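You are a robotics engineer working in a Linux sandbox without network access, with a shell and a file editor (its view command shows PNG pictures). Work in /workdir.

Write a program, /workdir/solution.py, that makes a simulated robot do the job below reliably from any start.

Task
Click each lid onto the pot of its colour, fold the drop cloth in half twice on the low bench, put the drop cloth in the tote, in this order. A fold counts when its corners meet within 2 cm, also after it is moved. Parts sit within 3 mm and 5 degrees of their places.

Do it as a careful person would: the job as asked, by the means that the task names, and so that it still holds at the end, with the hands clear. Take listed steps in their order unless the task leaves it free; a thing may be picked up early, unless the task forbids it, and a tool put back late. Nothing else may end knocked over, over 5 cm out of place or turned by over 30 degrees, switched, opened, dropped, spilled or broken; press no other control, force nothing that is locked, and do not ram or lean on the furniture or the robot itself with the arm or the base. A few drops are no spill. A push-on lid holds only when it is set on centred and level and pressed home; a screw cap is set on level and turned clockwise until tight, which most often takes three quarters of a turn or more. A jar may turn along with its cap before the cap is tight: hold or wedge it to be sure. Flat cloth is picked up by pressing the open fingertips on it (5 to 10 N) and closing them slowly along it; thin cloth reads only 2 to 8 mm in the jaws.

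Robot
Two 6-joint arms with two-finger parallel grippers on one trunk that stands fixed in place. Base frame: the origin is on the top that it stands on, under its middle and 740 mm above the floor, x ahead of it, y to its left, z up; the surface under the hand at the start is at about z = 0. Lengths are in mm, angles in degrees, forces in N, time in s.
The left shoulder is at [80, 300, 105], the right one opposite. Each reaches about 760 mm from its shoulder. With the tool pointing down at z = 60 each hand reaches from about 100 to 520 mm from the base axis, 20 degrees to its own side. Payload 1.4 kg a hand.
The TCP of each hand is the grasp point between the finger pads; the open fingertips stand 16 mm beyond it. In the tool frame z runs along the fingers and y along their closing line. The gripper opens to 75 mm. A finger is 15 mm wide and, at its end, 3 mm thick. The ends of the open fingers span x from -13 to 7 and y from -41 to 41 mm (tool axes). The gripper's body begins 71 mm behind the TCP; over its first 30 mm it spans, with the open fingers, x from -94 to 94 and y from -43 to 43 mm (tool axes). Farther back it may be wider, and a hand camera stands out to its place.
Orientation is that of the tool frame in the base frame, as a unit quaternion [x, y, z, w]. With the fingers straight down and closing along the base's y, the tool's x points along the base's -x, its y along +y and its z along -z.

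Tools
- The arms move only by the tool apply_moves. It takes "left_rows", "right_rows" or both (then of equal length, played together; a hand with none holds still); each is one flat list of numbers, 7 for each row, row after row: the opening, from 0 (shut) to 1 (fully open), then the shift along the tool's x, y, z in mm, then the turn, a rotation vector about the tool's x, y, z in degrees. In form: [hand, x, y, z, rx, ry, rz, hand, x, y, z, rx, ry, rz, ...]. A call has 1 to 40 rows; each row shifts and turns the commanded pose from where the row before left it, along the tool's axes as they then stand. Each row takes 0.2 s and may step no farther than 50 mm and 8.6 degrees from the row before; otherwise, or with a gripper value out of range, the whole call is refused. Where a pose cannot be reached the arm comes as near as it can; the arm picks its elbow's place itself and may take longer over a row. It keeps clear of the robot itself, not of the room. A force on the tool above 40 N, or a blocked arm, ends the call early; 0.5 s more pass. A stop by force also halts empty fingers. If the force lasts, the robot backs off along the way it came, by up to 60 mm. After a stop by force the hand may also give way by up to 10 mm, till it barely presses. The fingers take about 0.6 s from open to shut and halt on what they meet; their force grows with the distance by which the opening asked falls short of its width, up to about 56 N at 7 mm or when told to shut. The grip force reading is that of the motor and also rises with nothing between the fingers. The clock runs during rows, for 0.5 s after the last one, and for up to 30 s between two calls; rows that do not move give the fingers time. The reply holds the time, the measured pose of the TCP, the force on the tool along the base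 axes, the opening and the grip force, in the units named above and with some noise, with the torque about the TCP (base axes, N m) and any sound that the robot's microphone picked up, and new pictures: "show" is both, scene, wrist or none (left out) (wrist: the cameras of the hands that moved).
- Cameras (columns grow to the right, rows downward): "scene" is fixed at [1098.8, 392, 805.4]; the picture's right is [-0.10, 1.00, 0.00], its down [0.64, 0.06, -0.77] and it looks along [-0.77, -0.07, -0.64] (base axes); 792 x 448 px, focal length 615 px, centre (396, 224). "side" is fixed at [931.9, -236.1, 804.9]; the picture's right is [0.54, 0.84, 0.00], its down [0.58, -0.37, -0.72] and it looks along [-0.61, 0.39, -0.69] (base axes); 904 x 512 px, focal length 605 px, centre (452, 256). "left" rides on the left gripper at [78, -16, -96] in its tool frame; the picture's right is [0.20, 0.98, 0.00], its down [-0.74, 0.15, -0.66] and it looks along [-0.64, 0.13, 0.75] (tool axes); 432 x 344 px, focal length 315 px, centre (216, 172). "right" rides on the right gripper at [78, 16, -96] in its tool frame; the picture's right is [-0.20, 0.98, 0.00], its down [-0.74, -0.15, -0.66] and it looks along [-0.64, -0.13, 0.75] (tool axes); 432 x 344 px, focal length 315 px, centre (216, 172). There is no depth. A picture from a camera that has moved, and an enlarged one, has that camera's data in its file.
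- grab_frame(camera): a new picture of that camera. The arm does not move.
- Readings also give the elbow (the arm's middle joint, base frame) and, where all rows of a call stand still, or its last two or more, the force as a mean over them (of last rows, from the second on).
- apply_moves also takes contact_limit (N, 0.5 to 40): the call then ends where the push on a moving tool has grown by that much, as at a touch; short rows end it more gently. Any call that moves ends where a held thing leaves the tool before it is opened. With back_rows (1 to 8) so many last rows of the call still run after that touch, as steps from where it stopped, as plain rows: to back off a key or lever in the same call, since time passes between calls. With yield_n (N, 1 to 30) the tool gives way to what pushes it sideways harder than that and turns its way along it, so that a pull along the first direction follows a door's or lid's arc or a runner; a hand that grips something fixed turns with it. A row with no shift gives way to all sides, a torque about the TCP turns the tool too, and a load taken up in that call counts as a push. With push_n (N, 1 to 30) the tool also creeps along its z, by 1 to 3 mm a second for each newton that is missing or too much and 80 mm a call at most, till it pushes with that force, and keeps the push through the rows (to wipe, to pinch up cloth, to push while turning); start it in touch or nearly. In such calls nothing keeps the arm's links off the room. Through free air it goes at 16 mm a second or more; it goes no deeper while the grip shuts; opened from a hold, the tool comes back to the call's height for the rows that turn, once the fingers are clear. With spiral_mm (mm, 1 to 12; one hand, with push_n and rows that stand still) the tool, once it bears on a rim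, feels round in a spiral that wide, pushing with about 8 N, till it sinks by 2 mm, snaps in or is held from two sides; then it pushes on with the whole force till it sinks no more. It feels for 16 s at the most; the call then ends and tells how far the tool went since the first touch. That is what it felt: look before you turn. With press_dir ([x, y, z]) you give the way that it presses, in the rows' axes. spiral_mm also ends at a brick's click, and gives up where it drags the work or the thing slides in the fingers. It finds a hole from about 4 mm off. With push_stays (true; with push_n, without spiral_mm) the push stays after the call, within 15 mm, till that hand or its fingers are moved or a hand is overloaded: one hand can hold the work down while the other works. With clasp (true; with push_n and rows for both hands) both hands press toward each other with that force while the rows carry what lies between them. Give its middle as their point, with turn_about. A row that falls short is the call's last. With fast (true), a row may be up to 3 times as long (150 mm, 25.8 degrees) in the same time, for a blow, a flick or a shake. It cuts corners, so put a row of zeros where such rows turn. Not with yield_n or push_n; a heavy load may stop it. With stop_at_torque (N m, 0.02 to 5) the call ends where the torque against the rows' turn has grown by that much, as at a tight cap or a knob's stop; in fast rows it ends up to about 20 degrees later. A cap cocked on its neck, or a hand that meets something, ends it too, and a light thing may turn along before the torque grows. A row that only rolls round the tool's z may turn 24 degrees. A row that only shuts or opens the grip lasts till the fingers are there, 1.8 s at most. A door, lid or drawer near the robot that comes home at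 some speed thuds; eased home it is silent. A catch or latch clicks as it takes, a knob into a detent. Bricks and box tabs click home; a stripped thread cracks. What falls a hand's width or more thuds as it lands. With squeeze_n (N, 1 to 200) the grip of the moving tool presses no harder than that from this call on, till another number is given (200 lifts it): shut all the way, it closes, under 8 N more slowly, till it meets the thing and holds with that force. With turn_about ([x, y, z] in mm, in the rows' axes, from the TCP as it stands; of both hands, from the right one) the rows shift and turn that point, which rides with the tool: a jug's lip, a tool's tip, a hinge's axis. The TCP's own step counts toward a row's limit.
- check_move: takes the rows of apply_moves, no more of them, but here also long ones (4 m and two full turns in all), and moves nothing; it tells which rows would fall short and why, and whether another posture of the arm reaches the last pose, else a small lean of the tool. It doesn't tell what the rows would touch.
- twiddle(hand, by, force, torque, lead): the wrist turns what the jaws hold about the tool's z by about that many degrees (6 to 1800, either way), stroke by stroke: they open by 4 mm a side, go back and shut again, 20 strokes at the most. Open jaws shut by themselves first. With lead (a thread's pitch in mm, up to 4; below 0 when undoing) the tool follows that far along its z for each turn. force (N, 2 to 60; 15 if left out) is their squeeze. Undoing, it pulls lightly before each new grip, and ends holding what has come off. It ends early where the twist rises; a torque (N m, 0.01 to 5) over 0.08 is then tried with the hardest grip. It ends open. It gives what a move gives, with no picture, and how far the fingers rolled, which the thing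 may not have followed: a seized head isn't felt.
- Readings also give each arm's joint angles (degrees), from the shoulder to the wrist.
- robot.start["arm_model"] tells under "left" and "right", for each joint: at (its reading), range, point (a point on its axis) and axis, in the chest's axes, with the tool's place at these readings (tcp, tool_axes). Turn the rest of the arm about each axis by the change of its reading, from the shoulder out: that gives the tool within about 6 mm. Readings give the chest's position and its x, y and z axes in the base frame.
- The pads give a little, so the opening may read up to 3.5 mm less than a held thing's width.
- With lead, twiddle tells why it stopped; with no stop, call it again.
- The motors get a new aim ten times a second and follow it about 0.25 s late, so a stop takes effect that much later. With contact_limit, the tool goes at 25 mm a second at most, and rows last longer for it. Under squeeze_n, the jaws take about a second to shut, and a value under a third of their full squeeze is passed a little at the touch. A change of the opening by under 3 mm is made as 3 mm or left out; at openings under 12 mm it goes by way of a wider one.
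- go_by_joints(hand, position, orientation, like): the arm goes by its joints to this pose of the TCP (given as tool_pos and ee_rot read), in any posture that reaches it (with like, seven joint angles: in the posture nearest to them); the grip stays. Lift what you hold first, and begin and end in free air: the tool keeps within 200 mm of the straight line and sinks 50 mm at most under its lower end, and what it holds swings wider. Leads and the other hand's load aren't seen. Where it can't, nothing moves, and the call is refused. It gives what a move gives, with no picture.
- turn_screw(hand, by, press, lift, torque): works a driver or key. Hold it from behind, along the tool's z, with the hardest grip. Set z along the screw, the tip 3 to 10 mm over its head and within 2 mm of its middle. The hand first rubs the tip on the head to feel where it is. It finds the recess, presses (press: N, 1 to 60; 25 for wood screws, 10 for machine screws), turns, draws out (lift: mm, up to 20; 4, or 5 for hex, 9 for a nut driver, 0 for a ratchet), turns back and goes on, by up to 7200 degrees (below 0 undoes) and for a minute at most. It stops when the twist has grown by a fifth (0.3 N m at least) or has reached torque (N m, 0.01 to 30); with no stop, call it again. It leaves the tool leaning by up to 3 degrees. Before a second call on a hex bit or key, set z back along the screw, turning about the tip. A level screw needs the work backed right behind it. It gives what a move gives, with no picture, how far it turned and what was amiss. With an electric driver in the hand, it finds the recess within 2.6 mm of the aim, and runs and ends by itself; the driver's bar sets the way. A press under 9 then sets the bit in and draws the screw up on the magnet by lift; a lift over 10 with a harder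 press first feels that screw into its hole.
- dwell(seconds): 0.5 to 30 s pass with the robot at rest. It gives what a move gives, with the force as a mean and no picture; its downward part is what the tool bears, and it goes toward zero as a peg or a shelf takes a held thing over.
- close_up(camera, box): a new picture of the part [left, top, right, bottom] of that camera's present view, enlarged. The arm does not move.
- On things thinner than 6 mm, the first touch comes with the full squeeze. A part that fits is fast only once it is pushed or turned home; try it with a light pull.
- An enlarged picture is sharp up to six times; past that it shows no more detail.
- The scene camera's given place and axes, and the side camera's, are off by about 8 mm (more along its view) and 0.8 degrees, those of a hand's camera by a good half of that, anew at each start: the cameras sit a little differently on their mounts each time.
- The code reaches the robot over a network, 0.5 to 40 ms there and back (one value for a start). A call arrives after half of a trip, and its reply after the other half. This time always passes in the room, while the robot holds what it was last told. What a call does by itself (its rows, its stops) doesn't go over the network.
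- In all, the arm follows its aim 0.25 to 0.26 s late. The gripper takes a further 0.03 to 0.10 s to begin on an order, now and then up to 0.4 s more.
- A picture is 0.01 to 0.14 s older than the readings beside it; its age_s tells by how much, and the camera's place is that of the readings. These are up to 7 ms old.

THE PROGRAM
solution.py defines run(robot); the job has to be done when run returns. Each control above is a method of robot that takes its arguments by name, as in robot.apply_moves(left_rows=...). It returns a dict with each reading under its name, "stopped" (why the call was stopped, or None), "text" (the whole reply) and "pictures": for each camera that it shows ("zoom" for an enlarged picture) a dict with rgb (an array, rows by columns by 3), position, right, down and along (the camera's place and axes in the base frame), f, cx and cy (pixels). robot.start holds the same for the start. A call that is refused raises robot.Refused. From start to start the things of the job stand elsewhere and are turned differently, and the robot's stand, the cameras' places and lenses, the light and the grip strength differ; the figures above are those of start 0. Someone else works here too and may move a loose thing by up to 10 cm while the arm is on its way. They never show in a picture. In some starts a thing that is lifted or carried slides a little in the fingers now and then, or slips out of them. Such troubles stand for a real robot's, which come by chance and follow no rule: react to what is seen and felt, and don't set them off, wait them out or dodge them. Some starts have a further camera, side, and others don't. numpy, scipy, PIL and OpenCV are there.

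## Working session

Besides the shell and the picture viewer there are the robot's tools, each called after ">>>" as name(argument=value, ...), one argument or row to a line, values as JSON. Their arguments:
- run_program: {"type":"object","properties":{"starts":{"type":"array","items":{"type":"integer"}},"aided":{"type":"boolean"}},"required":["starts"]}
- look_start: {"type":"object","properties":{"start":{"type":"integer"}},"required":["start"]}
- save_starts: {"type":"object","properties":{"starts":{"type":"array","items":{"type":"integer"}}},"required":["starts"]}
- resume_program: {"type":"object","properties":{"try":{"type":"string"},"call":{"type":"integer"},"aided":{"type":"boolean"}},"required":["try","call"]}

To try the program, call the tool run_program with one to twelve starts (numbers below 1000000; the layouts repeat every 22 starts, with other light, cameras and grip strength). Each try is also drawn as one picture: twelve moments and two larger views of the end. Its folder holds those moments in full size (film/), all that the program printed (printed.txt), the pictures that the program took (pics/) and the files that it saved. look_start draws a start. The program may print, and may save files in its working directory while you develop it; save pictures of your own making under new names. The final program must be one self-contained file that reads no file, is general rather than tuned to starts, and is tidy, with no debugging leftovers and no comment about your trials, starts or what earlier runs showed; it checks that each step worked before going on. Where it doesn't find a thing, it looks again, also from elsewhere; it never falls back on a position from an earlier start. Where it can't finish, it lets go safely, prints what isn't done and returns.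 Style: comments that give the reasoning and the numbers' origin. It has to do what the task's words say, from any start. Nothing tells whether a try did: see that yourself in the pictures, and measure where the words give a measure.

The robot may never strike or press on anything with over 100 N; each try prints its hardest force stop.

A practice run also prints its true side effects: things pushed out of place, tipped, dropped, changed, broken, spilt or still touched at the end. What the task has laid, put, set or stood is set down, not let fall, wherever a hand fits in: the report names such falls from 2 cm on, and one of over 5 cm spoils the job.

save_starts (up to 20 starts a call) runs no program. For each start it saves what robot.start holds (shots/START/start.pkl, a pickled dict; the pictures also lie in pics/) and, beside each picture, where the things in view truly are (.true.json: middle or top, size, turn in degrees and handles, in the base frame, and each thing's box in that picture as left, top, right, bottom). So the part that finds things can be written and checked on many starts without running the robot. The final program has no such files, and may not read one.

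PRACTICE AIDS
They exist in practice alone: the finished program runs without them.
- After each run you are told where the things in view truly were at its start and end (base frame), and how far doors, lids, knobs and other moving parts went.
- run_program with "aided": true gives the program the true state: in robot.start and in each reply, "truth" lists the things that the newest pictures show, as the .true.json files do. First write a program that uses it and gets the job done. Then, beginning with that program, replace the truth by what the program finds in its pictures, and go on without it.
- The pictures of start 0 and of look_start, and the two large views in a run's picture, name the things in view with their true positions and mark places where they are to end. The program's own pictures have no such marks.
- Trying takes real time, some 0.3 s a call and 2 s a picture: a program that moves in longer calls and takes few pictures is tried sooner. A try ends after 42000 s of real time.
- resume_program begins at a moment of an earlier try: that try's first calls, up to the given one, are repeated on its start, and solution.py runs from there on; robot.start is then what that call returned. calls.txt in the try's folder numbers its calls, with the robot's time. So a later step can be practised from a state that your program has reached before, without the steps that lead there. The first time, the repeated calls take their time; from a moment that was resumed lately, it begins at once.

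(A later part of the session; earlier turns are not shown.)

>>> resume_program(
  try="049_start4",
  call=547,
  aided=true,
)

```text
start 4: the program crashed; ended at 952 s after 40 calls; force stops 0; side effects: drop cloth is still touched; picture: runs/050_start4/film.png
truly, at the start (base frame, mm): pot lid middle [443.0, -173.0, 19.0], turned 68.0 degrees; pot lid middle [553.0, -191.0, 19.0], turned 103.0 degrees; pot lid middle [295.0, -189.0, 19.0], turned 90.0 degrees; pot lid middle [365.0, -215.0, 19.0], turned -74.0 degrees; drop cloth middle [460.0, 177.0, 26.0], its own corners [[374.0, 268.0, 1.0], [449.0, 180.0, 1.0], [391.0, 42.0, 1.0], [525.0, 179.0, 1.0]], 17% lying open; low bench top [250.0, 230.0, 0.0], turned 90.0 degrees; tote top [398.0, 597.0, 4.0], turned 105.0 degrees; paint pot board middle [415.0, -135.0, 9.0], turned 90.0 degrees; paint pot strip middle [415.0, -99.0, 33.0], turned 90.0 degrees; tote middle [398.0, 597.0, 30.0], turned 105.0 degrees
truly, at the end (base frame, mm): pot lid middle [443.0, -173.0, 19.0], turned 68.0 degrees; pot lid middle [553.0, -191.0, 19.0], turned 103.0 degrees; pot lid middle [295.0, -189.0, 19.0], turned 90.0 degrees; pot lid middle [365.0, -215.0, 19.0], turned -74.0 degrees; drop cloth middle [459.0, 94.0, 61.0], its own corners [[335.0, 214.0, 1.0], [539.0, 174.0, 156.0], [537.0, 172.0, 164.0], [511.0, 223.0, 16.0]], 25% lying open; low bench top [250.0, 230.0, 0.0], turned 90.0 degrees; tote top [398.0, 597.0, 4.0], turned 105.0 degrees; paint pot strip middle [415.0, -99.0, 33.0], turned 90.0 degrees; paint pot board middle [415.0, -135.0, 9.0], turned 90.0 degrees
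Traceback (most recent call last):
  File "solution.py", line 2824, in run
    main(robot if type(robot).__name__ == 'Replay' else Recorder(robot))
    ~~~~^^^^^^^^^^^^^^^^^^^^^^^^^^^^^^^^^^^^^^^^^^^^^^^^^^^^^^^^^^^^^^^^
  File "solution.py", line 2873, in main
    m.stow(m.fold_again(m.lower))
           ~~~~~~~~~~~~^^^^^^^^^
  File "solution.py", line 2741, in fold_again
    lower = self.double_over(frame, width, length, layered=True)
  File "solution.py", line 2673, in double_over
    laid = self.lay_lower_half(aimed, width, span, hang, sags, wishes)
  File "solution.py", line 2614, in lay_lower_half
    shots = [self.look_back(arm, frame, width) for arm in (self.far, self.near)]
             ~~~~~~~~~~~~~~^^^^^^^^^^^^^^^^^^^
  File "solution.py", line 2602, in look_back
    self.follow({arm: path if np.isfinite(path).all() else joint_line(arm.q, q[best])})
    ~~~~~~~~~~~^^^^^^^^^^^^^^^^^^^^^^^^^^^^^^^^^^^^^^^^^^^^^^^^^^^^^^^^^^^^^^^^^^^^^^^^
  File "solution.py", line 466, in follow
    raise Trouble(f"the {arm.name} arm cannot reach")
<run_path>.Trouble: the left arm cannot reach
```

```bash
cd /workdir; grep -v carry runs/050_start4/notes.txt | cut -c1-220
```

```text
4: stack 0.79 Corner([219.9  76.7] in 24 angle 90 straight 0.00 hems [11.2  0.7]) expected [226.8  77.3   1. ]
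4: pinch left Corner([219.9  76.7] in 24 angle 90 straight 0.00 hems [11.2  0.7]) yaw 21.21 lean 30.00
7: pressed [-1.8  3.2  1.1] [-1.8, 1.2, 10.4] level 0.99
9: shut [ 0.8 -1.5  1. ] 2.40 58.70
13: stack 0.94 Corner([421.7 -16.9] in 110 angle 90 straight 0.00 hems [5.5 1.1]) expected [442.8 -17.9   1. ]
13: pinch right Corner([421.7 -16.9] in 110 angle 90 straight 0.00 hems [5.5 1.1]) yaw -248.79 lean 15.00
17: pressed [-0.2  0.9  1. ] [-1.6, -2.3, 6.8] level 0.28
19: shut [-0.5  0.9  2.2] 3.40 59.00
22: ## side 222 t=920 [[370, 393, 1], [231, 78, 3], [228, 76, 9], [374, 384, 3]] sides [344   7 340  10] [('l', 1, 11, 2.4, 'r'), ('r', 1, 199, 3.4, 'r')]
22: frame [290.  145.9   0. ] -40.00 cost 11.98
25: ## raised t=923 [[366, 382, 1], [230, 81, 66], [227, 79, 70], [370, 373, 3]] sides [336   5 333  10] [('l', 1, 11, 2.4, 'r'), ('r', 1, 199, 3.4, 'r')]
28: ## hang t=928 [[350, 293, 1], [337, 362, 340], [335, 362, 344], [376, 364, 61]] sides [346   4 285  96] [('l', 1, 17, 2.4, 'r'), ('r', 2, 175, 3.1, 'r')]
29: look back right 11.12 0.85 150 30 -15
31: look back left 33.93 0.00 70 20 25
33: ## half t=936 [[364, 288, 1], [564, 199, 146], [561, 196, 153], [523, 295, 16]] sides [262   8 173 159] [('l', 1, 17, 2.4, 'r'), ('r', 2, 190, 3.1, 'r')]
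33: fit 17.00 1 [286.6 194.5   0. ] [0. 0. 0.] -42.00
33: laid [-33.9 -26.1] [35.1 34.9] sags [30. 30.]
37: ## hang t=944 [[285, 272, 15], [315, 335, 359], [314, 335, 362], [353, 338, 81]] sides [351   3 283 115] [('l', 1, 18, 2.4, 'r'), ('r', 2, 175, 3.1, 'r')]
38: look back right 12.16 0.81 150 20 -25
40: look back left 31.42 0.26 90 0 15
```

```bash
cd /workdir && ls && wc -l src/*.py && cat exp/_x.py
```

```text
bak
build.py
dev
exp
mk.sh
pics
runs
shots
solution.py
src
start0
sub.py
truth.py
view
   312 src/a_core.py
   271 src/b_motion.py
   382 src/c_sight.py
   383 src/d_survey.py
   248 src/e_lids.py
   208 src/f_hands.py
   216 src/g_chart.py
   472 src/h_spread.py
   307 src/i_fold.py
  2799 total
def V(*a): return np.array(a,float)
def truth_corners(m): return np.array([t for t in m.robot.truth if t['name']=='drop cloth'][0]['own_corners'])
def see(m,text):
    if not m.robot.truth: return note('##',text,'t=%.0f'%m.reply['clock'])
    t=[]
    for s in m.fixed_shots():
        keep(m,s,text);t=[t for t in m.robot.truth if t['name']=='drop cloth'] or t
    if not t: note('##',text,'not in view');return
    c=np.array(t[0]['own_corners'])
    note('##',text,'t=%.0f'%m.reply['clock'],c.astype(int).tolist(),'sides',norm(c-np.roll(c,-1,0)).astype(int),[(a.name[0],int(norm(c-a.tip).argmin()),int(norm(c-a.tip).min()),a.opening,'F' if a.hold.fit else 'N' if a.hold.neat else 'r') for a in m.arms if a.hold])
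def main(robot):
    m=load(robot,'049_start4',Folder,'once');m.take(robot.start)
    m.stow(m.fold_again(m.lower))
```

```bash
cd /workdir && cat src/i_fold.py
```

```text
# ----------------------------------------------------------------------------
# Folding: the cloth hangs by one edge, its lower half is dragged onto the bench,
# and the hands come back over it to the lower edge.
# ----------------------------------------------------------------------------

HALF_LONG = LONG / 2 - 4  # the bend takes up a little
# A hanging edge digs in and rolls under, unless it is dragged for about 100 mm while it barely
# bears on the bench. The hands' way for that: ahead of where the edge comes to lie, and up from
# where it just touches.
DRAG_WAY = ((-85, 8), (115, -52))
DROP = 12.0  # let go this high, a corner has room to uncurl


def fit_edge(charts, frame, width):
    """The frame near this one whose open edge and sides part cloth from wood best, or None."""
    ahead, across, skew = grid(np.arange(-100, 171, 5), np.arange(-70, 71, 5), np.arange(-32, 33, 2) * DEG)
    frames = Frames(frame(ahead, width / 2 + across), frame.yaw + skew, frame.side)
    frames.origin = frames(0, -width / 2)
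    if not charts:
        return None
    # 1 is cloth, -1 wood, 0 unseen.
    evidence = np.clip(sum(2 * chart.cloth - chart.seen for chart in charts), -1, 1)
    pairs = [((7, at), (-7, at)) for at in np.linspace(10, width - 10, 20)]
    pairs += [((at, side + way), (at, side - way)) for at in np.linspace(10, 100, 7)
              for side, way in ((0, 7), (width, -7))]
    fits = sum(np.maximum(np.minimum(charts[0].at(evidence, frames(*inner)),
                                     -charts[0].at(evidence, frames(*outer))), 0) for inner, outer in pairs)
    fits -= np.abs(across) / 60  # with no side in view, the cloth is where it was meant to be
    near = fits > fits.max() - 1
    note('fit', fits.max(), near.sum(), frames.origin[near].mean(0), frames.origin[near].std(0), frames.yaw[near].mean() / DEG)
    if fits.max() < 8:
        return None
    return Frames(frames.origin[near].mean(0), frames.yaw[near].mean(), frame.side)


class Folder(Spreader):
    # A frame's origin is the far hand's corner of the open edge; the fold lies ahead.

    def inward(self, arm, frame):
        """The bisector of the open edge's corner on this arm's side."""
        return frame.yaw + (1 if arm is self.far else -1) * frame.side * np.pi / 4

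    def frame_of(self, ends):
        """The frame whose open edge runs between these two places."""
        far, near, side = at_height(ends[self.far], 0), ends[self.near], self.near.side
        return Frames(far, heading(near - far) - side * np.pi / 2, side)

    def fence(self, arm, frame, span):
        """The way from this hand to the other one on an edge."""
        return frame(0, span if arm is self.far else -span) - frame(0)

    def plan_fold(self, width, span, length, next_step):
        """next_step: the cost of what follows the fold, for frames."""
        ends = {self.far: (width - span) / 2, self.near: (width + span) / 2}

        def lying(f):
            rooms = [np.min([self.room(f(ahead, across)) for across in np.linspace(0, width, 4)], 0)
                     for ahead in (DRAG_WAY[0][0], -10, length / 4, length / 2 + 30)]
            return (shortfall(rooms[0], 30, -5) + sum(shortfall(room, 50, 5) for room in rooms[1:])) / 6

        def holding(f):
            return sum(self.strain_aloft(arm, f(ahead, across, up)) for arm, across in ends.items()
                       for ahead, up in ((DRAG_WAY[0][0], length - 20), (0.54 * length, 0.45 * length)))

        def taking(f):
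            return sum(self.strain_at_bench(arm, f(ahead, across), self.inward(arm, f) + arm.hold.yaw,
                                            fence=self.fence(arm, f, span))[0]
                       for arm, across in ends.items() for ahead in (10, 50)) / 2 + next_step(f)

        return cheapest(self.frames(np.arange(-50, 51, 10)), lying, holding, taking)

    def side_of(self, frame):
        """The frame whose open edge is the far side of the cloth that is folded once."""
        return Frames(frame(HALF_LONG), frame.yaw + frame.side * np.pi / 2, frame.side)

    def strain_at_side(self, frames):
        side = self.side_of(frames)
        return sum(self.strain_at_bench(arm, side(15, across - slide), self.inward(arm, side),
                                        fence=self.fence(arm, side, HALF_LONG - 30))[0]
                   for arm, across in ((self.far, 15), (self.near, HALF_LONG - 15))
                   for slide in (0, 40)) / 3

    def carry_edge(self, frame, width, span, stops, sags=(0, 0), **options):
        """Takes the held edge through these places (ahead, up); each hand lower by its sag."""
        ways = {arm: [frame(ahead, (width + side * span) / 2, up - sag) for ahead, up in stops]
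                for arm, side, sag in zip((self.far, self.near), (-1, 1), sags)}
        self.carry(ways, **options)

    def look_back(self, arm, frame, width):
        """The hand turns about its fingertips till its camera sees the lower edge."""
        yaw, lean, swing = grid(np.arange(60, 151, 10), np.arange(-30, 46, 10), np.arange(-45, 46, 10))
        inward = np.sign(self.inward(arm, frame) - frame.yaw)
        tools = tool_axes(frame.yaw + inward * yaw * DEG, lean * DEG, swing * DEG)
        q, mount = arm.for_tip(arm.tip, tools), self.mounts[arm]
        edge = frame(*grid(np.array([-40, 20, 80]), np.linspace(-30, width + 30, 9)))
        seen = (edge - arm.tip) @ tools @ mount.tool.T + mount.tcp + mount.tool @ TIP
        # The shut fingers hide a wedge below their tips.
        across, down = np.moveaxis(mount.pixel(seen) - mount.pixel(mount.tcp + mount.tool @ TIP), -1, 0)
        share = (mount.shows(seen, 8) & (np.abs(across) > 0.6 * down + 15)).mean(1)
        cost = (30 * (1 - share) + yaw / 30 + np.hypot(lean, swing) / 20
                + shortfall(arm.room_in_joints(q) / DEG, 12, 5)
                + shortfall(self.gap_between(arm, q), 40, 20) / 4)
        best = cost.argmin()
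        note('look back', arm.name, cost[best], share[best], yaw[best], lean[best], swing[best])
        if np.isfinite(cost[best]) and share[best] > 0.15:
            _, axes = pose_line(arm.pose, (arm.pose[0], tools[best]))
            path = arm.for_tip(arm.tip, axes)
            self.follow({arm: path if np.isfinite(path).all() else joint_line(arm.q, q[best])})
            return self.hand_shot(arm)
        return None

    def lay_lower_half(self, frame, width, span, hang, sags, wishes):
        """Gives the frame in which the lower edge has come to lie, if it shows."""
        (back, high), (ahead, low) = DRAG_WAY
        self.carry_edge(frame, width, span, [(back, hang + 30)], sags, wishes=wishes, speed=180,
                        rest=2, ease=GENTLY)
        see(self, 'hang')
        self.carry_edge(frame, width, span, [(back + 3, hang + high), (ahead, hang + low),
                                             (0.55 * hang, 0.5 * hang)], sags, speed=130)
        shots = [self.look_back(arm, frame, width) for arm in (self.far, self.near)]
        charts = [self.chart(shot, frame(50, width / 2), width / 2 + 130, 2.5) for shot in shots if shot]
        see(self, 'half')
        return fit_edge(charts, frame, width)

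    def take_stack(self, arm, corner, inset, **options):
        """Pinches all the layers at a corner of the folded cloth. Gives the corner as seen."""
        for _ in range(4):
            tool, chart = self.approach(arm, corner, inset, **options)
            seen = chart.stack(corner, 40)
            if not seen:
                self.set_jaws({arm: JAW})
                shot = self.look_at(arm, corner.place, corner.inward, self.drapes(50))
                corner = shot and self.chart(shot, corner.place, 170).stack(corner, 105) or corner
            elif norm(seen.place - corner.place) > 25:
                corner = seen
            elif self.pinch(arm, seen, tool, inset):
                keep(self, self.hand_shot(arm), 'shut')
                return seen
        raise Trouble("a corner of the folded cloth is not to be had")

    def find_lower_corners(self, frame, width, span, layered):
        """The hands creep back toward the lower edge till their cameras have its corners."""
        found = {}
        for ahead, up in ((50, 38), (30, 30), (10, 30)):
            self.carry_edge(frame, width, span, [(ahead, up)], speed=80)
            for arm, across in ((self.far, 0), (self.near, width)):
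                chart = self.chart(self.hand_shot(arm), frame(0, across), 90, 0.75)
                expected = Corner(frame(0, across), self.inward(arm, frame))
                if layered:
                    corners = [chart.stack(expected, 45)]
                else:
                    corners = [c for c in chart.corners(expected.place, 55, expected.inward, 24 * DEG)
                               if c.square and c.flat]
                note('lower', arm.name, frame(0, across), corners)
                if any(corners):
                    found[arm] = corners[0]
            if len(found) == 2:
                break
        return found

    def span_of(self, width):
        """The hands' distance when they hold an edge of this width."""
        return width - sum(arm.hold.inset[0] for arm in self.arms)

    def double_over(self, frame, width, length, layered=False):
        """Brings the held edge over the lower one. Gives that one's corners, if they lie flat."""
        arms, span, hang = (self.far, self.near), self.span_of(width), length - 11
        wishes = {arm: self.plan_touch(arm, frame(25, (width + side * span) / 2),
                                       self.inward(arm, frame) + arm.hold.yaw, alone=True,
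                                       fence=self.fence(arm, frame, span))
                  for arm, side in zip(arms, (-1, 1))}
        # Cloth leaves a raised hand upward and loops over, unless just its tip is pinched.
        sags = np.array([30.0 * (arm.opening > 1.5) for arm in arms])
        aimed, lower = frame, {}
        for attempt in range(7):
            if attempt:
                self.carry_edge(aimed, width, span - 15, [(130, 0.75 * hang), (20, hang + 30)], sags,
                                wishes=wishes, speed=180)
            laid = self.lay_lower_half(aimed, width, span, hang, sags, wishes)
            if not laid:
                continue
            ahead, across = np.transpose([frame.measure(laid(0, at)) - [0, at] for at in (0, width)])
            note('laid', ahead, across, 'sags', sags)
            # A side that hangs short touches late, and so lands too far ahead.
            sags = np.clip(sags + 0.75 * ahead, -20, 85)
            aimed = Frames(aimed(0, -across.mean()), frame.yaw, frame.side)
            if max(*np.abs(ahead), np.ptp(ahead), abs(across.mean())) > 35 + 10 * attempt:
                continue
            # On the way back the hands stay lower than they are ahead, which keeps the top layer taut.
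            self.carry_edge(laid, width, span, [(0.5 * hang, 0.43 * hang), (0.3 * hang, 0.24 * hang)], speed=130)
            lower = self.find_lower_corners(laid, width, span, layered)
            if len(lower) == 2:
                return lower
        # A hold that is twisted after all folds its side of the cloth over.
        for arm in arms:
            arm.hold.fit &= arm in lower
        return None

    def set_down_on(self, lower):
        """Lets the held corners go onto these. Gives how far from them they come to lie."""
        tips = {arm: c.place + turn(2, c.inward) @ arm.hold.inset + DROP * UP for arm, c in lower.items()}
        self.carry({arm: [tip + 8 * UP, tip + 2 * UP] for arm, tip in tips.items()}, speed=50, rest=1)
        for arm, tip in tips.items():
            self.settle(arm, tip, 2, 3)
            note('placed', arm.name, arm.tip - tip, 'yaw off', wrap(yaw_of(arm.pose[1]) - lower[arm].inward - arm.hold.yaw) / DEG)
            keep(self, self.hand_shot(arm))
        see(self, 'placed')
        self.let_go(self.arms, 45)
        see(self, 'folded')
        gaps = {}
        for arm, corner in lower.items():
            top = self.chart(self.hand_shot(arm), corner.place, 100, 0.75).top_corner(corner)
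            gaps[arm] = np.inf if top is None else norm(top - corner.place)
            note('gap', arm.name, gaps[arm], 'top at', top, 'lower', corner.place)
        self.carry({arm: [at_height(arm.tip, 110)] for arm in self.arms})
        return gaps

    def fold_once(self):
        for _ in range(3):
            self.take_short_edge()
            save(self, 'short')
            frame = self.plan_fold(SHORT, self.span_of(SHORT), LONG, self.strain_at_side)
            lower = self.double_over(frame, SHORT, LONG)
            if lower:
                self.set_down_on(lower)
                self.lower = lower
                save(self, 'once')
                return lower
        raise Trouble("the cloth's lower edge does not lie flat")

    def fold_again(self, lower):
        far, near = self.far, self.near
        frame = self.frame_of({arm: corner.place for arm, corner in lower.items()})
        length = norm(lower[far].place - lower[near].place)
        self.among(self.drapes(50), lambda: self.park(frame(0)[None], [far]))
        side = self.side_of(frame)
        # The open corners first: the other pinch draws at the cloth, and could part them.
        pair = self.take_stack(near, Corner(frame(0), self.inward(near, side)), 20,
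                               fence=self.fence(near, side, HALF_LONG - 30))
        bend = self.take_stack(far, Corner(side(0), self.inward(far, side)), 18)
        width = norm(pair.place - bend.place)
        see(self, 'side %d' % width)
        frame = self.plan_fold(width, self.span_of(width), length, lambda f: self.strain_at_bench(
            self.stower, f(20, width - 20), self.inward(near, f), opening=JAW)[0])
        self.carry({arm: [arm.tip + 60 * UP] for arm in self.arms})
        see(self, 'raised')
        lower = self.double_over(frame, width, length, layered=True)
        if not lower:
            raise Trouble("the folded cloth does not lie flat")
        self.set_down_on(lower)
        self.lower = lower
        save(self, 'twice')
        return lower[near]

    # -- into the tote --------------------------------------------------------

    @property
    def stower(self):
        return min(self.arms, key=lambda arm: norm(arm.base - self.tote.place))

    def plan_stow(self, arm):
        """The frame of the folded cloth in the tote and the hand's attitude at its corners."""
        best = np.inf, None, None
        for flip, skew, ahead, across in itertools.product((-90, 90), (0, -6, 6), (0, -12, 12), (0, -12, 12)):
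            frame = Frames(self.tote.place * [1, 1, 0], heading(self.tote.axes[:, 0]) + (flip + skew) * DEG, self.near.side)
            frame.origin = frame(ahead - SHORT / 4, across - HALF_LONG / 2, Tote.FLOOR)
            inward = self.inward(self.near, frame)
            tip = frame(0, HALF_LONG, 8) + turn(2, inward) @ arm.hold.inset
            off, lean, swing = grid(np.arange(-30, 31, 10), np.arange(-20, 41, 10), np.arange(-30, 31, 10))
            tools = tool_axes(inward + arm.hold.yaw + off * DEG, lean * DEG, swing * DEG)
            q = arm.for_tip(tip, tools)
            cost = (np.abs(off) / 5 + np.abs(lean - 8) / 8 + np.abs(swing) / 5 + np.hypot(ahead, across) / 5 + abs(skew) / 2
                    + shortfall(arm.room_in_joints(q) / DEG, 16, 9)
                    + shortfall(self.clearance(arm, q, 40, touch=30, ignore=[self.tote]), 20, 4) / 3)
            centres, radii = arm.bulk(np.nan_to_num(q), 40)
            cost += shortfall((self.tote.distance(centres + 12 * UP * (radii < 6)[:, None]) - radii).min(-1), 14, 5)
            if cost.min() < best[0]:
                best = cost.min(), frame, tools[cost.argmin()]
        if best[1] is None:
            raise Trouble("the tote stands out of reach")
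        note('stow', best[0], best[1].origin, best[1].yaw / DEG)
        return best[1:]

    def stow(self, corner):
        """One hand pinches the four corners together, so that they cannot part, and drags the
        cloth into the tote from one end to the other."""
        arm = self.stower
        self.among(self.drapes(50), lambda: self.park(corner.place[None], [self.other(arm)]))
        self.take_stack(arm, corner, 24)
        frame, tool = self.plan_stow(arm)
        tip = frame(0, HALF_LONG, 8) + turn(2, self.inward(self.near, frame)) @ arm.hold.inset
        tail = frame(SHORT / 2, 0)
        hang, way = norm(tail - tip), unit(at_height(tip - tail, 0))
        high = hang + Tote.HEIGHT + 30
        self.carry({arm: [arm.tip + 0.3 * hang * along(corner.inward) + 0.5 * hang * UP,
                          at_height(arm.tip + 0.5 * hang * along(corner.inward), high)]})
        see(self, 'lifted')
        self.carry({arm: [at_height(tail + 20 * way, high)]}, {arm: tool}, speed=180, rest=6)
        see(self, 'over')
        self.carry({arm: [tail + 20 * way + hang * UP, tail + hang * (0.45 * way + 0.62 * UP),
                          tail + hang * (0.85 * way + 0.25 * UP), tip + 6 * UP]}, speed=100, rest=1)
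        self.settle(arm, tip, 3, 2)
        see(self, 'in')
        self.let_go([arm])
        see(self, 'stowed')
```

```bash
cd /workdir && cat src/h_spread.py
```

```text
# ----------------------------------------------------------------------------
# Spreading the crumpled cloth: getting the two corners of a short edge in hand
# ----------------------------------------------------------------------------

LONG, SHORT = 480.0, 330.0  # the cloth's sides
DIAGONAL = np.hypot(LONG, SHORT)
# A hanging corner tucks itself under unless it is dragged from its first touch: the hands go
# 1.6 times as far ahead as they sink. These are the ends of their way: ahead of where the corner
# comes to lie, and up from where it just touches the bench.
FLAP_WAY = ((-100, 32), (125, -108))
GENTLY = (3, 6)  # easing out over a whole swing of the cloth leaves it hanging still
ALOFT = 540.0  # held this high, a long edge hangs clear of the pots
ANY_WAY = {"spread": 45, "both_ways": True}  # how a hand may face where that doesn't matter


class Hold:
    """How a hand has pinched a corner, relative to the corner's bisector. A pinch cannot turn
    over, so only one of the corner's edges can run to the other hand without a twist. The hold
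    is fit if that one is known to be the short edge."""

    def __init__(self, arm, corner):
        self.neat, self.fit = corner.flat, False
        self.inset = (arm.tip - corner.place) @ turn(2, corner.inward) * [1, 1, 0]
        self.yaw = wrap(yaw_of(arm.pose[1]) - corner.inward)
        self.setbacks = 0


class Frames:
    """Places on the bench with a way ahead; across runs from the far arm's side to the near
    arm's. Indexing picks some of them."""

    def __init__(self, origin, yaw, side):
        self.origin, self.yaw, self.side = origin, yaw, side

    def __getitem__(self, index):
        return Frames(self.origin[index], self.yaw[index], self.side)

    def __call__(self, ahead, across=0.0, up=0.0):
        ahead, across, up = (np.asarray(length)[..., None] for length in (ahead, across, up))
        return (self.origin + ahead * along(self.yaw)
                + across * self.side * along(self.yaw + np.pi / 2) + up * UP)

    def measure(self, place):
        """How far ahead and across a place lies."""
        return ((place - self.origin) @ turn(2, self.yaw))[:2] * [1, self.side]


def cheapest(frames, *stages):
    """The frame with the least sum of three costs. Each stage thins out the field for the
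    next, dearer one."""
    total = np.zeros(len(frames.yaw))
    for stage, most in zip(stages, (None, 1000, 1)):
        total = total + stage(frames)
        best = np.argsort(total)[:np.isfinite(total).sum()][:most]
        if not len(best):
            raise Trouble("the arms find no room for the cloth")
        frames, total = frames[best], total[best]
    note('frame', frames.origin[0], frames.yaw[0] / DEG, 'cost', total[0])
    return frames[0]


def outermost(places, way):
    """The tip of a patch of cloth in this direction, taken as a corner."""
    tip = places[(places @ way).argmax()]
    near = places[norm(places - tip) < 35]
    return Corner(tip, heading(unit(near.mean(0) - tip) - 0.4 * way))


class Spreader(Hands):
    # The cloth is worked on between board and tote. The arm next to that place is called the
    # near one; the far one only just gets there.
    @cached_property
    def middle(self):
        if not self.tote:
            raise Trouble("the tote is not in sight")
        return at_height((self.board + self.tote.place) / 2, 0)

    @cached_property
    def near(self):
        return min(self.arms, key=lambda arm: norm(arm.base - self.middle))

    @property
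    def far(self):
        return self.other(self.near)

    def frames(self, yaws):
        x, y, yaw = grid(np.arange(130, 620, 20.0), self.middle[1] + np.arange(-400, 401, 20),
                         yaws * DEG)
        return Frames(np.c_[x, y, 0 * x], yaw, self.near.side)

    def chart(self, shot, centre, half=150, step=1.25):
        keep(self, shot)
        return Chart(shot, at_height(centre, 0), half, self.room, step)

    def drapes(self, height):
        return [Layer(height)] + [Drape(arm.tip) for arm in self.arms if arm.hold]

    # -- taking hold and letting go -------------------------------------------

    def approach(self, arm, corner, inset, **options):
        """Brings the open fingers over a corner. Gives their attitude and the close view."""
        opening = 2 * inset + 17
        place = corner.place + inset * along(corner.inward)
        tool = self.plan_touch(arm, place, corner.inward, opening=opening, **options)
        self.set_jaws({arm: opening}, 2)
        self.among(self.drapes(35), lambda: self.travel(arm, arm.for_tip(place + 42 * UP, tool)))
        return tool, self.chart(self.hand_shot(arm), corner.place, 80, 0.75)

    def pinch(self, arm, corner, tool, inset):
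        """Scoops a corner up: the fingertips stand on the bench to both sides of it."""
        note('pinch', arm.name, corner, 'yaw', yaw_of(tool) / DEG, 'lean', np.arccos(-tool[2, 2]) / DEG)
        place = corner.place + inset * along(corner.inward)
        if self.room_for_fingers(place, tool, arm.opening) > 8 and self.squeeze_on(arm, place, tool):
            arm.hold = Hold(arm, corner)
        else:
            self.let_go([arm])
        return arm.hold is not None

    def take_end(self, arm, end, **options):
        """Pinches an end of the cloth, whatever its shape; after a miss, farther in."""
        for inset in (20, 45):
            tool, chart = self.approach(arm, end, 20, **options)
            seen = self.find_end(chart, end.place, end.inward, 30)
            if seen and (seen.flat or not end.flat):
                end = seen
            if inset > 20:
                end = Corner(end.place + (inset - 20) * along(end.inward), end.inward)
            if self.pinch(arm, end, tool, 20):
                return
        raise Trouble("the fingers missed the cloth")

    def try_corner(self, arm, corner, inset, **options):
        """Pinches a corner if it looks right from close by too. Gives it, or None."""
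        try:
            tool, chart = self.approach(arm, corner, inset, **options)
        except Trouble as trouble:
            note('no approach', corner, trouble)
            return None
        corners = chart.corners(corner.place, 30, corner.inward, 32 * DEG)
        note('close', corners)
        for close in corners[:1]:
            if close.flat or close.square and corner.flat:
                close.hems = np.maximum(close.hems, corner.hems)
                if self.pinch(arm, close, tool, inset):
                    return close
        return None

    def take_corner(self, arm, places, wanted=None, inset=20, **options):
        """Looks at these places in turn, and pinches the first flat corner that is wanted, or
        else another."""
        def candidates():
            others = []
            for place in places:
                self.set_jaws({arm: JAW})
                shot = self.look_at(arm, place, heading(place - arm.base), self.drapes(70), 300)
                corners = self.chart(shot, place, 180).corners(place, 160, 0, np.pi) if shot else []
                note('corners', arm.name, place, corners)
                for corner in corners:
                    if corner.likely and (not wanted or wanted(corner)):
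                        yield corner
                    elif corner.likely:
                        others.append(corner)
            yield from sorted(others, key=lambda corner: not corner.flat)

        tried = []
        for corner in candidates():
            if all(norm(corner.place - place) > 25 for place in tried):
                tried.append(corner.place)
                taken = self.try_corner(arm, corner, inset, **(options or ANY_WAY))
                if taken:
                    return taken
        return None

    def let_go(self, arms, height=110):
        self.set_jaws({arm: 45 for arm in arms})
        for arm in arms:
            arm.hold, arm.dropped = None, arm.tip
        self.carry({arm: [arm.tip + 15 * UP, at_height(arm.tip, max(arm.tip[2] + 20, height))]
                    for arm in arms}, speed=120)

    def put_down(self, arm):
        """Lowers what this hand holds onto free bench, and lets go."""
        other = self.other(arm)
        if not other.hold:
            self.among(self.drapes(100), lambda: self.park(at_height(arm.tip, 0)[None], [other]))
        places = self.frames(np.zeros(1)).origin
        cost = (norm(places - at_height(arm.tip, 0)) / 40
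                + shortfall(self.room(places), 60 + arm.tip[2] / 4, 20) / 8)
        for up in (50, min(arm.tip[2], 450)):
            cost += self.strain_aloft(arm, places + up * UP)
        if other.hold:
            cost += shortfall(norm((places - other.tip)[:, :2]), 280, 0) / 10
        for _ in range(3):
            place = places[cost.argmin()]
            cost += 20 * (norm(places - place) < 80)
            if arm.opening < 0.4 or arm.tip[2] < 70 and self.room(arm.tip) > 0:
                break
            with suppress(Trouble):
                self.carry({arm: [at_height(place, arm.tip[2]), place + 50 * UP]})
        with suppress(Trouble):
            self.let_go([arm])

    def regroup(self):
        """After a setback the better hold, if it is a true corner, gets one more attempt."""
        for arm in self.arms:
            if arm.opening < 0.4:
                arm.hold = None
        holders = [arm for arm in (self.near, self.far) if arm.hold]
        for arm in sorted(holders, key=lambda arm: (arm.hold.fit, arm.hold.neat)):
            arm.hold.setbacks += 1
            if self.other(arm).hold or not arm.hold.neat or arm.hold.setbacks > 2:
                self.put_down(arm)

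    # -- the cloth as it lies ---------------------------------------------------

    def find_cloth(self):
        """The places on the bench that the cloth covers."""
        field = square_round(self.middle, 300, 60, 0)
        self.among([Layer(100)], lambda: self.park(field[self.room(field) > 0]))
        shots = self.fixed_shots(box_corners(self.middle + 30 * UP, [300, 400, 30]))
        places = cloth_places([self.chart(shot, self.middle, 440, 3) for shot in shots])
        centre = places.mean(0) if len(places) > 200 else self.middle
        radial = heading(centre - self.near.base)
        self.set_jaws({self.near: JAW})
        shots += [self.look_at(self.near, centre, radial + off * DEG, [Layer(100)], 460)
                  for off in (-60, 60)]
        return cloth_places([self.chart(shot, centre, 340, 2.5) for shot in shots if shot])

    def take_any_end(self):
        """The near hand takes a flat corner, or else a thin end that sticks out: that is
        likely a single layer close to a corner."""
        arm, places = self.near, self.find_cloth()
        if len(places) < 400:
            raise Trouble("the cloth is not in sight")
        centre, options = places.mean(0), []
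        for way in RING[::2]:
            end = outermost(places, way)
            place = end.place + 20 * along(end.inward)
            # Behind the heap an end may be only its top; the end last held has led nowhere.
            cost = ((norm(places - end.place) < 70).sum() / 40 - norm(end.place - centre) / 20
                    + 3 * way @ unit(centre - arm.base) + shortfall(self.room(place), 40, 15)
                    + shortfall(norm(end.place - arm.dropped), 130, 0) / 3
                    + self.strain_at_bench(arm, place, end.inward, opening=60, **ANY_WAY)[0][0] / 4)
            options.append((cost, end))
        ends = []
        for cost, end in sorted(options, key=lambda option: option[0]):
            if cost < np.inf and all(norm(end.place - other.place) > 110 for other in ends):
                ends.append(end)
        if self.take_corner(arm, [end.place for end in ends[:4]]):
            return
        for end in ends[:3]:
            with suppress(Trouble):
                return self.take_end(arm, self.look_for_end(arm, end, 40) or end, **ANY_WAY)
        raise Trouble("no end of the cloth is to be had")

    def find_end(self, chart, near, inward, reach):
        """The cloth's end that points against this heading: a flat corner, or just its tip."""
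        places = cloth_places([chart])
        places = places[norm(places - near) < reach + 35]
        if len(places) * chart.step ** 2 < 300:
            return None
        tip = outermost(places, -along(inward))
        flat = [c for c in chart.corners(tip.place, 100, inward, 96 * DEG) if c.flat]
        return min(flat, key=lambda corner: norm(corner.place - tip.place), default=tip)

    def look_for_end(self, arm, expected, reach):
        """Follows the cloth's end with the camera, till it is in the middle of the view."""
        self.set_jaws({arm: JAW})
        end, place = None, expected.place
        for _ in range(3):
            shot = self.look_at(arm, place, expected.inward, self.drapes(60), 300)
            end = shot and self.find_end(self.chart(shot, place, 190), place, expected.inward, reach)
            if not end or norm(end.place - place) < 50 or norm(end.place - expected.place) > 150:
                break
            place = end.place
        return end

    # -- the tail: the lowest point of hanging cloth is at or near a corner -----

    def plan_tail(self, holder, taker, length):
        def lying(f):
            return sum(shortfall(self.room(f(ahead)), 80, least) for ahead, least
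                       in ((-60, 10), (0, 45), (150, -20))) / 10

        def holding(f):
            return (self.strain_aloft(holder, f(-70, 0, length + 20))
                    + self.strain_aloft(holder, f(240, 0, length - 190))
                    + np.abs(wrap(f.yaw - heading(f(0) - taker.base))) / (15 * DEG)
                    + shortfall(-norm(f(0) - at_height(taker.base, 0)), -480, -580) / 10)

        def taking(f):
            return sum(self.strain_at_bench(taker, f(ahead), f.yaw)[0] for ahead in (-30, 60)) / 2

        return cheapest(self.frames(np.arange(-90, 91, 15)), lying, holding, taking)

    def take_tail(self, holder):
        """Hangs the cloth from one hand and drags its tail onto the bench for the other. Gives
        about how much cloth is between them."""
        taker = self.other(holder)
        length = DIAGONAL - 40 if holder.hold.neat else 480 if holder.opening < 3.3 else 380
        for _ in range(3):
            frame = self.plan_tail(holder, taker, length)
            self.among(self.drapes(100), lambda: self.park(frame(0)[None], [taker]))
            self.carry({holder: [holder.tip + 50 * UP, frame(-70, 0, min(length + 100, 570))]}, speed=220)
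            self.shake(np.cross(UP, unit(at_height(holder.tip - holder.base, 0))))
            self.carry({holder: [frame(-70, 0, length + 20)]}, rest=8)
            self.carry({holder: [frame(90, 0, length - 75), frame(240, 0, length - 190)]}, speed=130)
            end = self.look_for_end(taker, Corner(frame(0), frame.yaw), 150)
            # A tail that has not touched the bench shows beyond the hand, or not at all.
            ahead = (end.place - frame(0)) @ along(frame.yaw) if end else 170
            length = np.clip(length - min(ahead, 170), 280, DIAGONAL)
            note('tail', frame(0), end, 'ahead', ahead, 'length', length)
            if ahead < 110:
                with suppress(Trouble):
                    self.take_end(taker, end, **ANY_WAY)
                    return length
        raise Trouble("the cloth's tail is not to be had")

    # -- two hands ------------------------------------------------------------

    def stretch(self, least):
        """Takes the hands apart in the air till the cloth holds them back, and shakes it out.
        Gives their distance."""
        far, near = self.far, self.near
        # Between the arms, and ahead enough for both to be at ease.
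        frame = Frames(np.array([380, near.side * (250 - least) / 3, ALOFT]), 0.0, near.side)
        goals = {far: frame(0), near: frame(0, least)}
        self.carry({arm: [arm.tip + 45 * UP * (arm.tip[2] < 400), goal] for arm, goal in goals.items()},
                   {arm: tool_axes(heading(goal - arm.base)) for arm, goal in goals.items()},
                   speed=200, rest=1)
        self.shake(along(0.0))
        span = norm(near.tip - far.tip)
        while span < DIAGONAL:
            self.carry({near: [near.tip + frame(0, 24) - frame(0)]}, speed=90, rest=1)
            gain, span = norm(near.tip - far.tip) - span, norm(near.tip - far.tip)
            if gain < 13:
                break
        self.carry({near: [near.tip + frame(0, -50) - frame(0)]})
        self.shake(along(0.0))
        return span

    def shake(self, way):
        """Swings the cloth to and fro near its own pace of about once a second. That throws
        off a flap that hangs over the held edge."""
        beats, aims = np.array([1, 0, -1, 0] * 3 + [0] * 4), {}
        for arm in (arm for arm in self.arms if arm.hold):
            strokes = {0: np.zeros(6)}
            for beat in (1, -1):
                q = arm.q
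                for reach in np.arange(1, 6) * 22:
                    farther = posture(arm, arm.tip + beat * reach * way, arm.pose[1], q)
                    if np.abs(farther - arm.q).max() > 28 * DEG or not self.is_free(arm, farther)[0]:
                        break
                    q = farther
                strokes[beat] = q - arm.q
            aims[arm] = [arm.aim + strokes[beat] for beat in beats]
            note('shake', arm.name, [int(norm(arm.forward(arm.q + strokes[b])[0] - arm.pose[0])) for b in (1, -1)])
        self.send(aims, fast=True)
        if any(arm.opening < 0.4 for arm in aims):
            raise Trouble("the cloth has slipped out")

    def plan_flap(self, taker, holds, inward):
        """The origin is where the corner comes to lie; inward is its bisector in the frame."""
        def lying(f):
            clear = sum(shortfall(self.room(f(*at)), wanted, least) for at, wanted, least in (
                ((-90, 0), 40, 5), ((0, 0), 90, 45), ((80, -70), 40, -10), ((80, 70), 40, -10)))
            # Where it hangs at first, the cloth has to keep off the trunk and the arms' feet.
            line = np.linspace(*(across for across, _ in holds.values()), 3)
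            return (clear + sum(shortfall(f(FLAP_WAY[0][0], at)[:, 0], 190, 110)
                                + shortfall(self.from_front(f(200, at)), 50, -np.inf) / 4 for at in line)) / 8

        def holding(f):
            return sum(self.strain_aloft(arm, f(ahead, across, max(up + rise, 50)))
                       for arm, (across, up) in holds.items() for ahead, rise in FLAP_WAY
                       ) + shortfall(-norm(f(0) - at_height(taker.base, 0)), -460, -580) / 12

        def taking(f):
            return sum(self.strain_at_bench(taker, f(*at), f.yaw + f.side * inward)[0]
                       for at in ((-30, 0), (45, 40), (45, -40))) / 3

        return cheapest(self.frames(np.arange(-40, 41, 10)), lying, holding, taking)

    def way_to_rest(self, arm, frame, across):
        """Lays the hand's end of the cloth down beyond the flap, if need be on pots or tote."""
        ahead, share, up = grid(np.arange(120, 301, 20), [1, 0.85, 0.7, 0.55], [50, 105, 140])
        places = frame(ahead, share * across, up)
        cost = (self.strain_aloft(arm, places) + up / 30 + 10 * (1 - share)
                + np.abs(ahead - 110 - 0.5 * arm.tip[2]) / 25
                + shortfall(self.from_front(places), 60, -np.inf) / 8
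                + np.where(up < 100, shortfall(self.room(places), 60, 30) / 8, 0))
        place = places[cost.argmin()]
        return [at_height(place, max(place[2], min(arm.tip[2], 105))), place]

    def regrip(self, taker, holds, inward, wanted):
        """Drags a hanging corner onto the bench, where it lies flat; one hand lets go and takes
        it. holds: how far across and up from that corner each hand is."""
        frame = self.plan_flap(taker, holds, inward)
        (back, high), (ahead, low) = FLAP_WAY
        above = np.clip(ALOFT - max(up for _, up in holds.values()), high, high + 50)
        self.carry({arm: [frame(back, across, up + above)] for arm, (across, up) in holds.items()},
                   speed=200, rest=2, ease=GENTLY)
        see(self, 'hang')
        self.carry({arm: [frame(back + 1, across, up + high), frame(ahead, across, max(up + low, 50))]
                    for arm, (across, up) in holds.items()}, speed=170)
        self.carry({arm: self.way_to_rest(arm, frame, across) for arm, (across, _) in holds.items()
                    if arm is taker or arm.tip[2] > 230})
        see(self, 'flaps')
        self.let_go([taker])
        toward = np.sign(holds[taker][0] - holds[self.other(taker)][0])
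        places = [frame(-25), frame(80, -70 * toward), frame(0, 110 * toward), frame(-90, -50 * toward),
                  frame(60, 210 * toward)]
        corner = self.take_corner(taker, places, lambda corner: wanted(corner, frame),
                                  inset=18, spread=30)
        if not corner:
            raise Trouble("no corner of the cloth lies flat")
        note('landed', (corner.place - frame(0)) @ turn(2, frame.yaw), wanted(corner, frame))
        return wanted(corner, frame)

    def take_flap(self, taker, span, edge):
        """One hand takes the corner that a short edge joins to the other hand's. That edge hangs
        at right angles to a held long edge, else at the angle that the span leaves it. Raising
        the taker lifts the other corners off the bench, and brings the far hand nearer."""
        keeper, way = self.other(taker), 1 if taker is self.near else -1
        if edge and span < LONG + 10:
            angle, tilt, length = 90 * DEG, 20 * DEG, SHORT - 11
        else:
            angle = np.arccos(np.clip(SHORT / (span + 30), SHORT / DIAGONAL, 0.77))
            tilt, length = (8 if taker is self.near else 20) * DEG, SHORT - 25  # a round ridge
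        holds = {keeper: length * np.array([-way * np.cos(angle - tilt), np.sin(angle - tilt)])}
        holds[taker] = holds[keeper] + max(span - 25, 230) * np.array([way * np.cos(tilt), np.sin(tilt)])
        self.regrip(taker, holds, way * (angle - tilt - 45 * DEG), lambda corner, frame: (
            norm(corner.place - taker.dropped) > 110 and norm(corner.place - keeper.tip) < SHORT + 25))

    def take_lower_corner(self, taker, span):
        """A fit hand changes to the corner at the end of its long edge. Laid down, that one shows
        its other face, so the new hold is fit as well, and diagonal to the other hand's."""
        way = 1 if taker is self.far else -1
        holds = {taker: (0, LONG - 11), self.other(taker): (way * max(span - 15, 230), LONG - 11)}
        meant = self.regrip(taker, holds, way * 45 * DEG,
                            lambda corner, frame: norm(corner.place - frame(20)) < 130)
        taker.hold.fit = meant

    def take_short_edge(self):
        """From the cloth as it lies or is held to its hanging untwisted by a short edge. A hand
        that takes a short edge's other end is fit by that; the hand that waits is not changed."""
        far, near = self.far, self.near
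        if not (far.hold or near.hold):
            self.take_any_end()
            see(self, 'end')
        least, fresh = 250, None
        if not (far.hold and near.hold):
            least = np.clip(self.take_tail(near if near.hold else far) - 130, 230, 450)
            see(self, 'tail %d' % least)
        for _ in range(7):
            span = self.stretch(least)
            short = span < SHORT + 50
            if short and fresh:
                fresh.hold.fit = True
            see(self, 'span %d' % span)
            fit = [arm for arm in (near, far) if arm.hold.fit]
            if short and len(fit) == 2:
                return
            if short and fit:
                self.take_lower_corner(fit[0], span)
                fresh = None
            else:
                edge, fresh = fresh is not None, far if near.hold.fit else near
                self.take_flap(fresh, span, edge)
            least = np.clip(norm(near.tip - far.tip) - 50, 250, 420)
        raise Trouble("the cloth does not open out")
```

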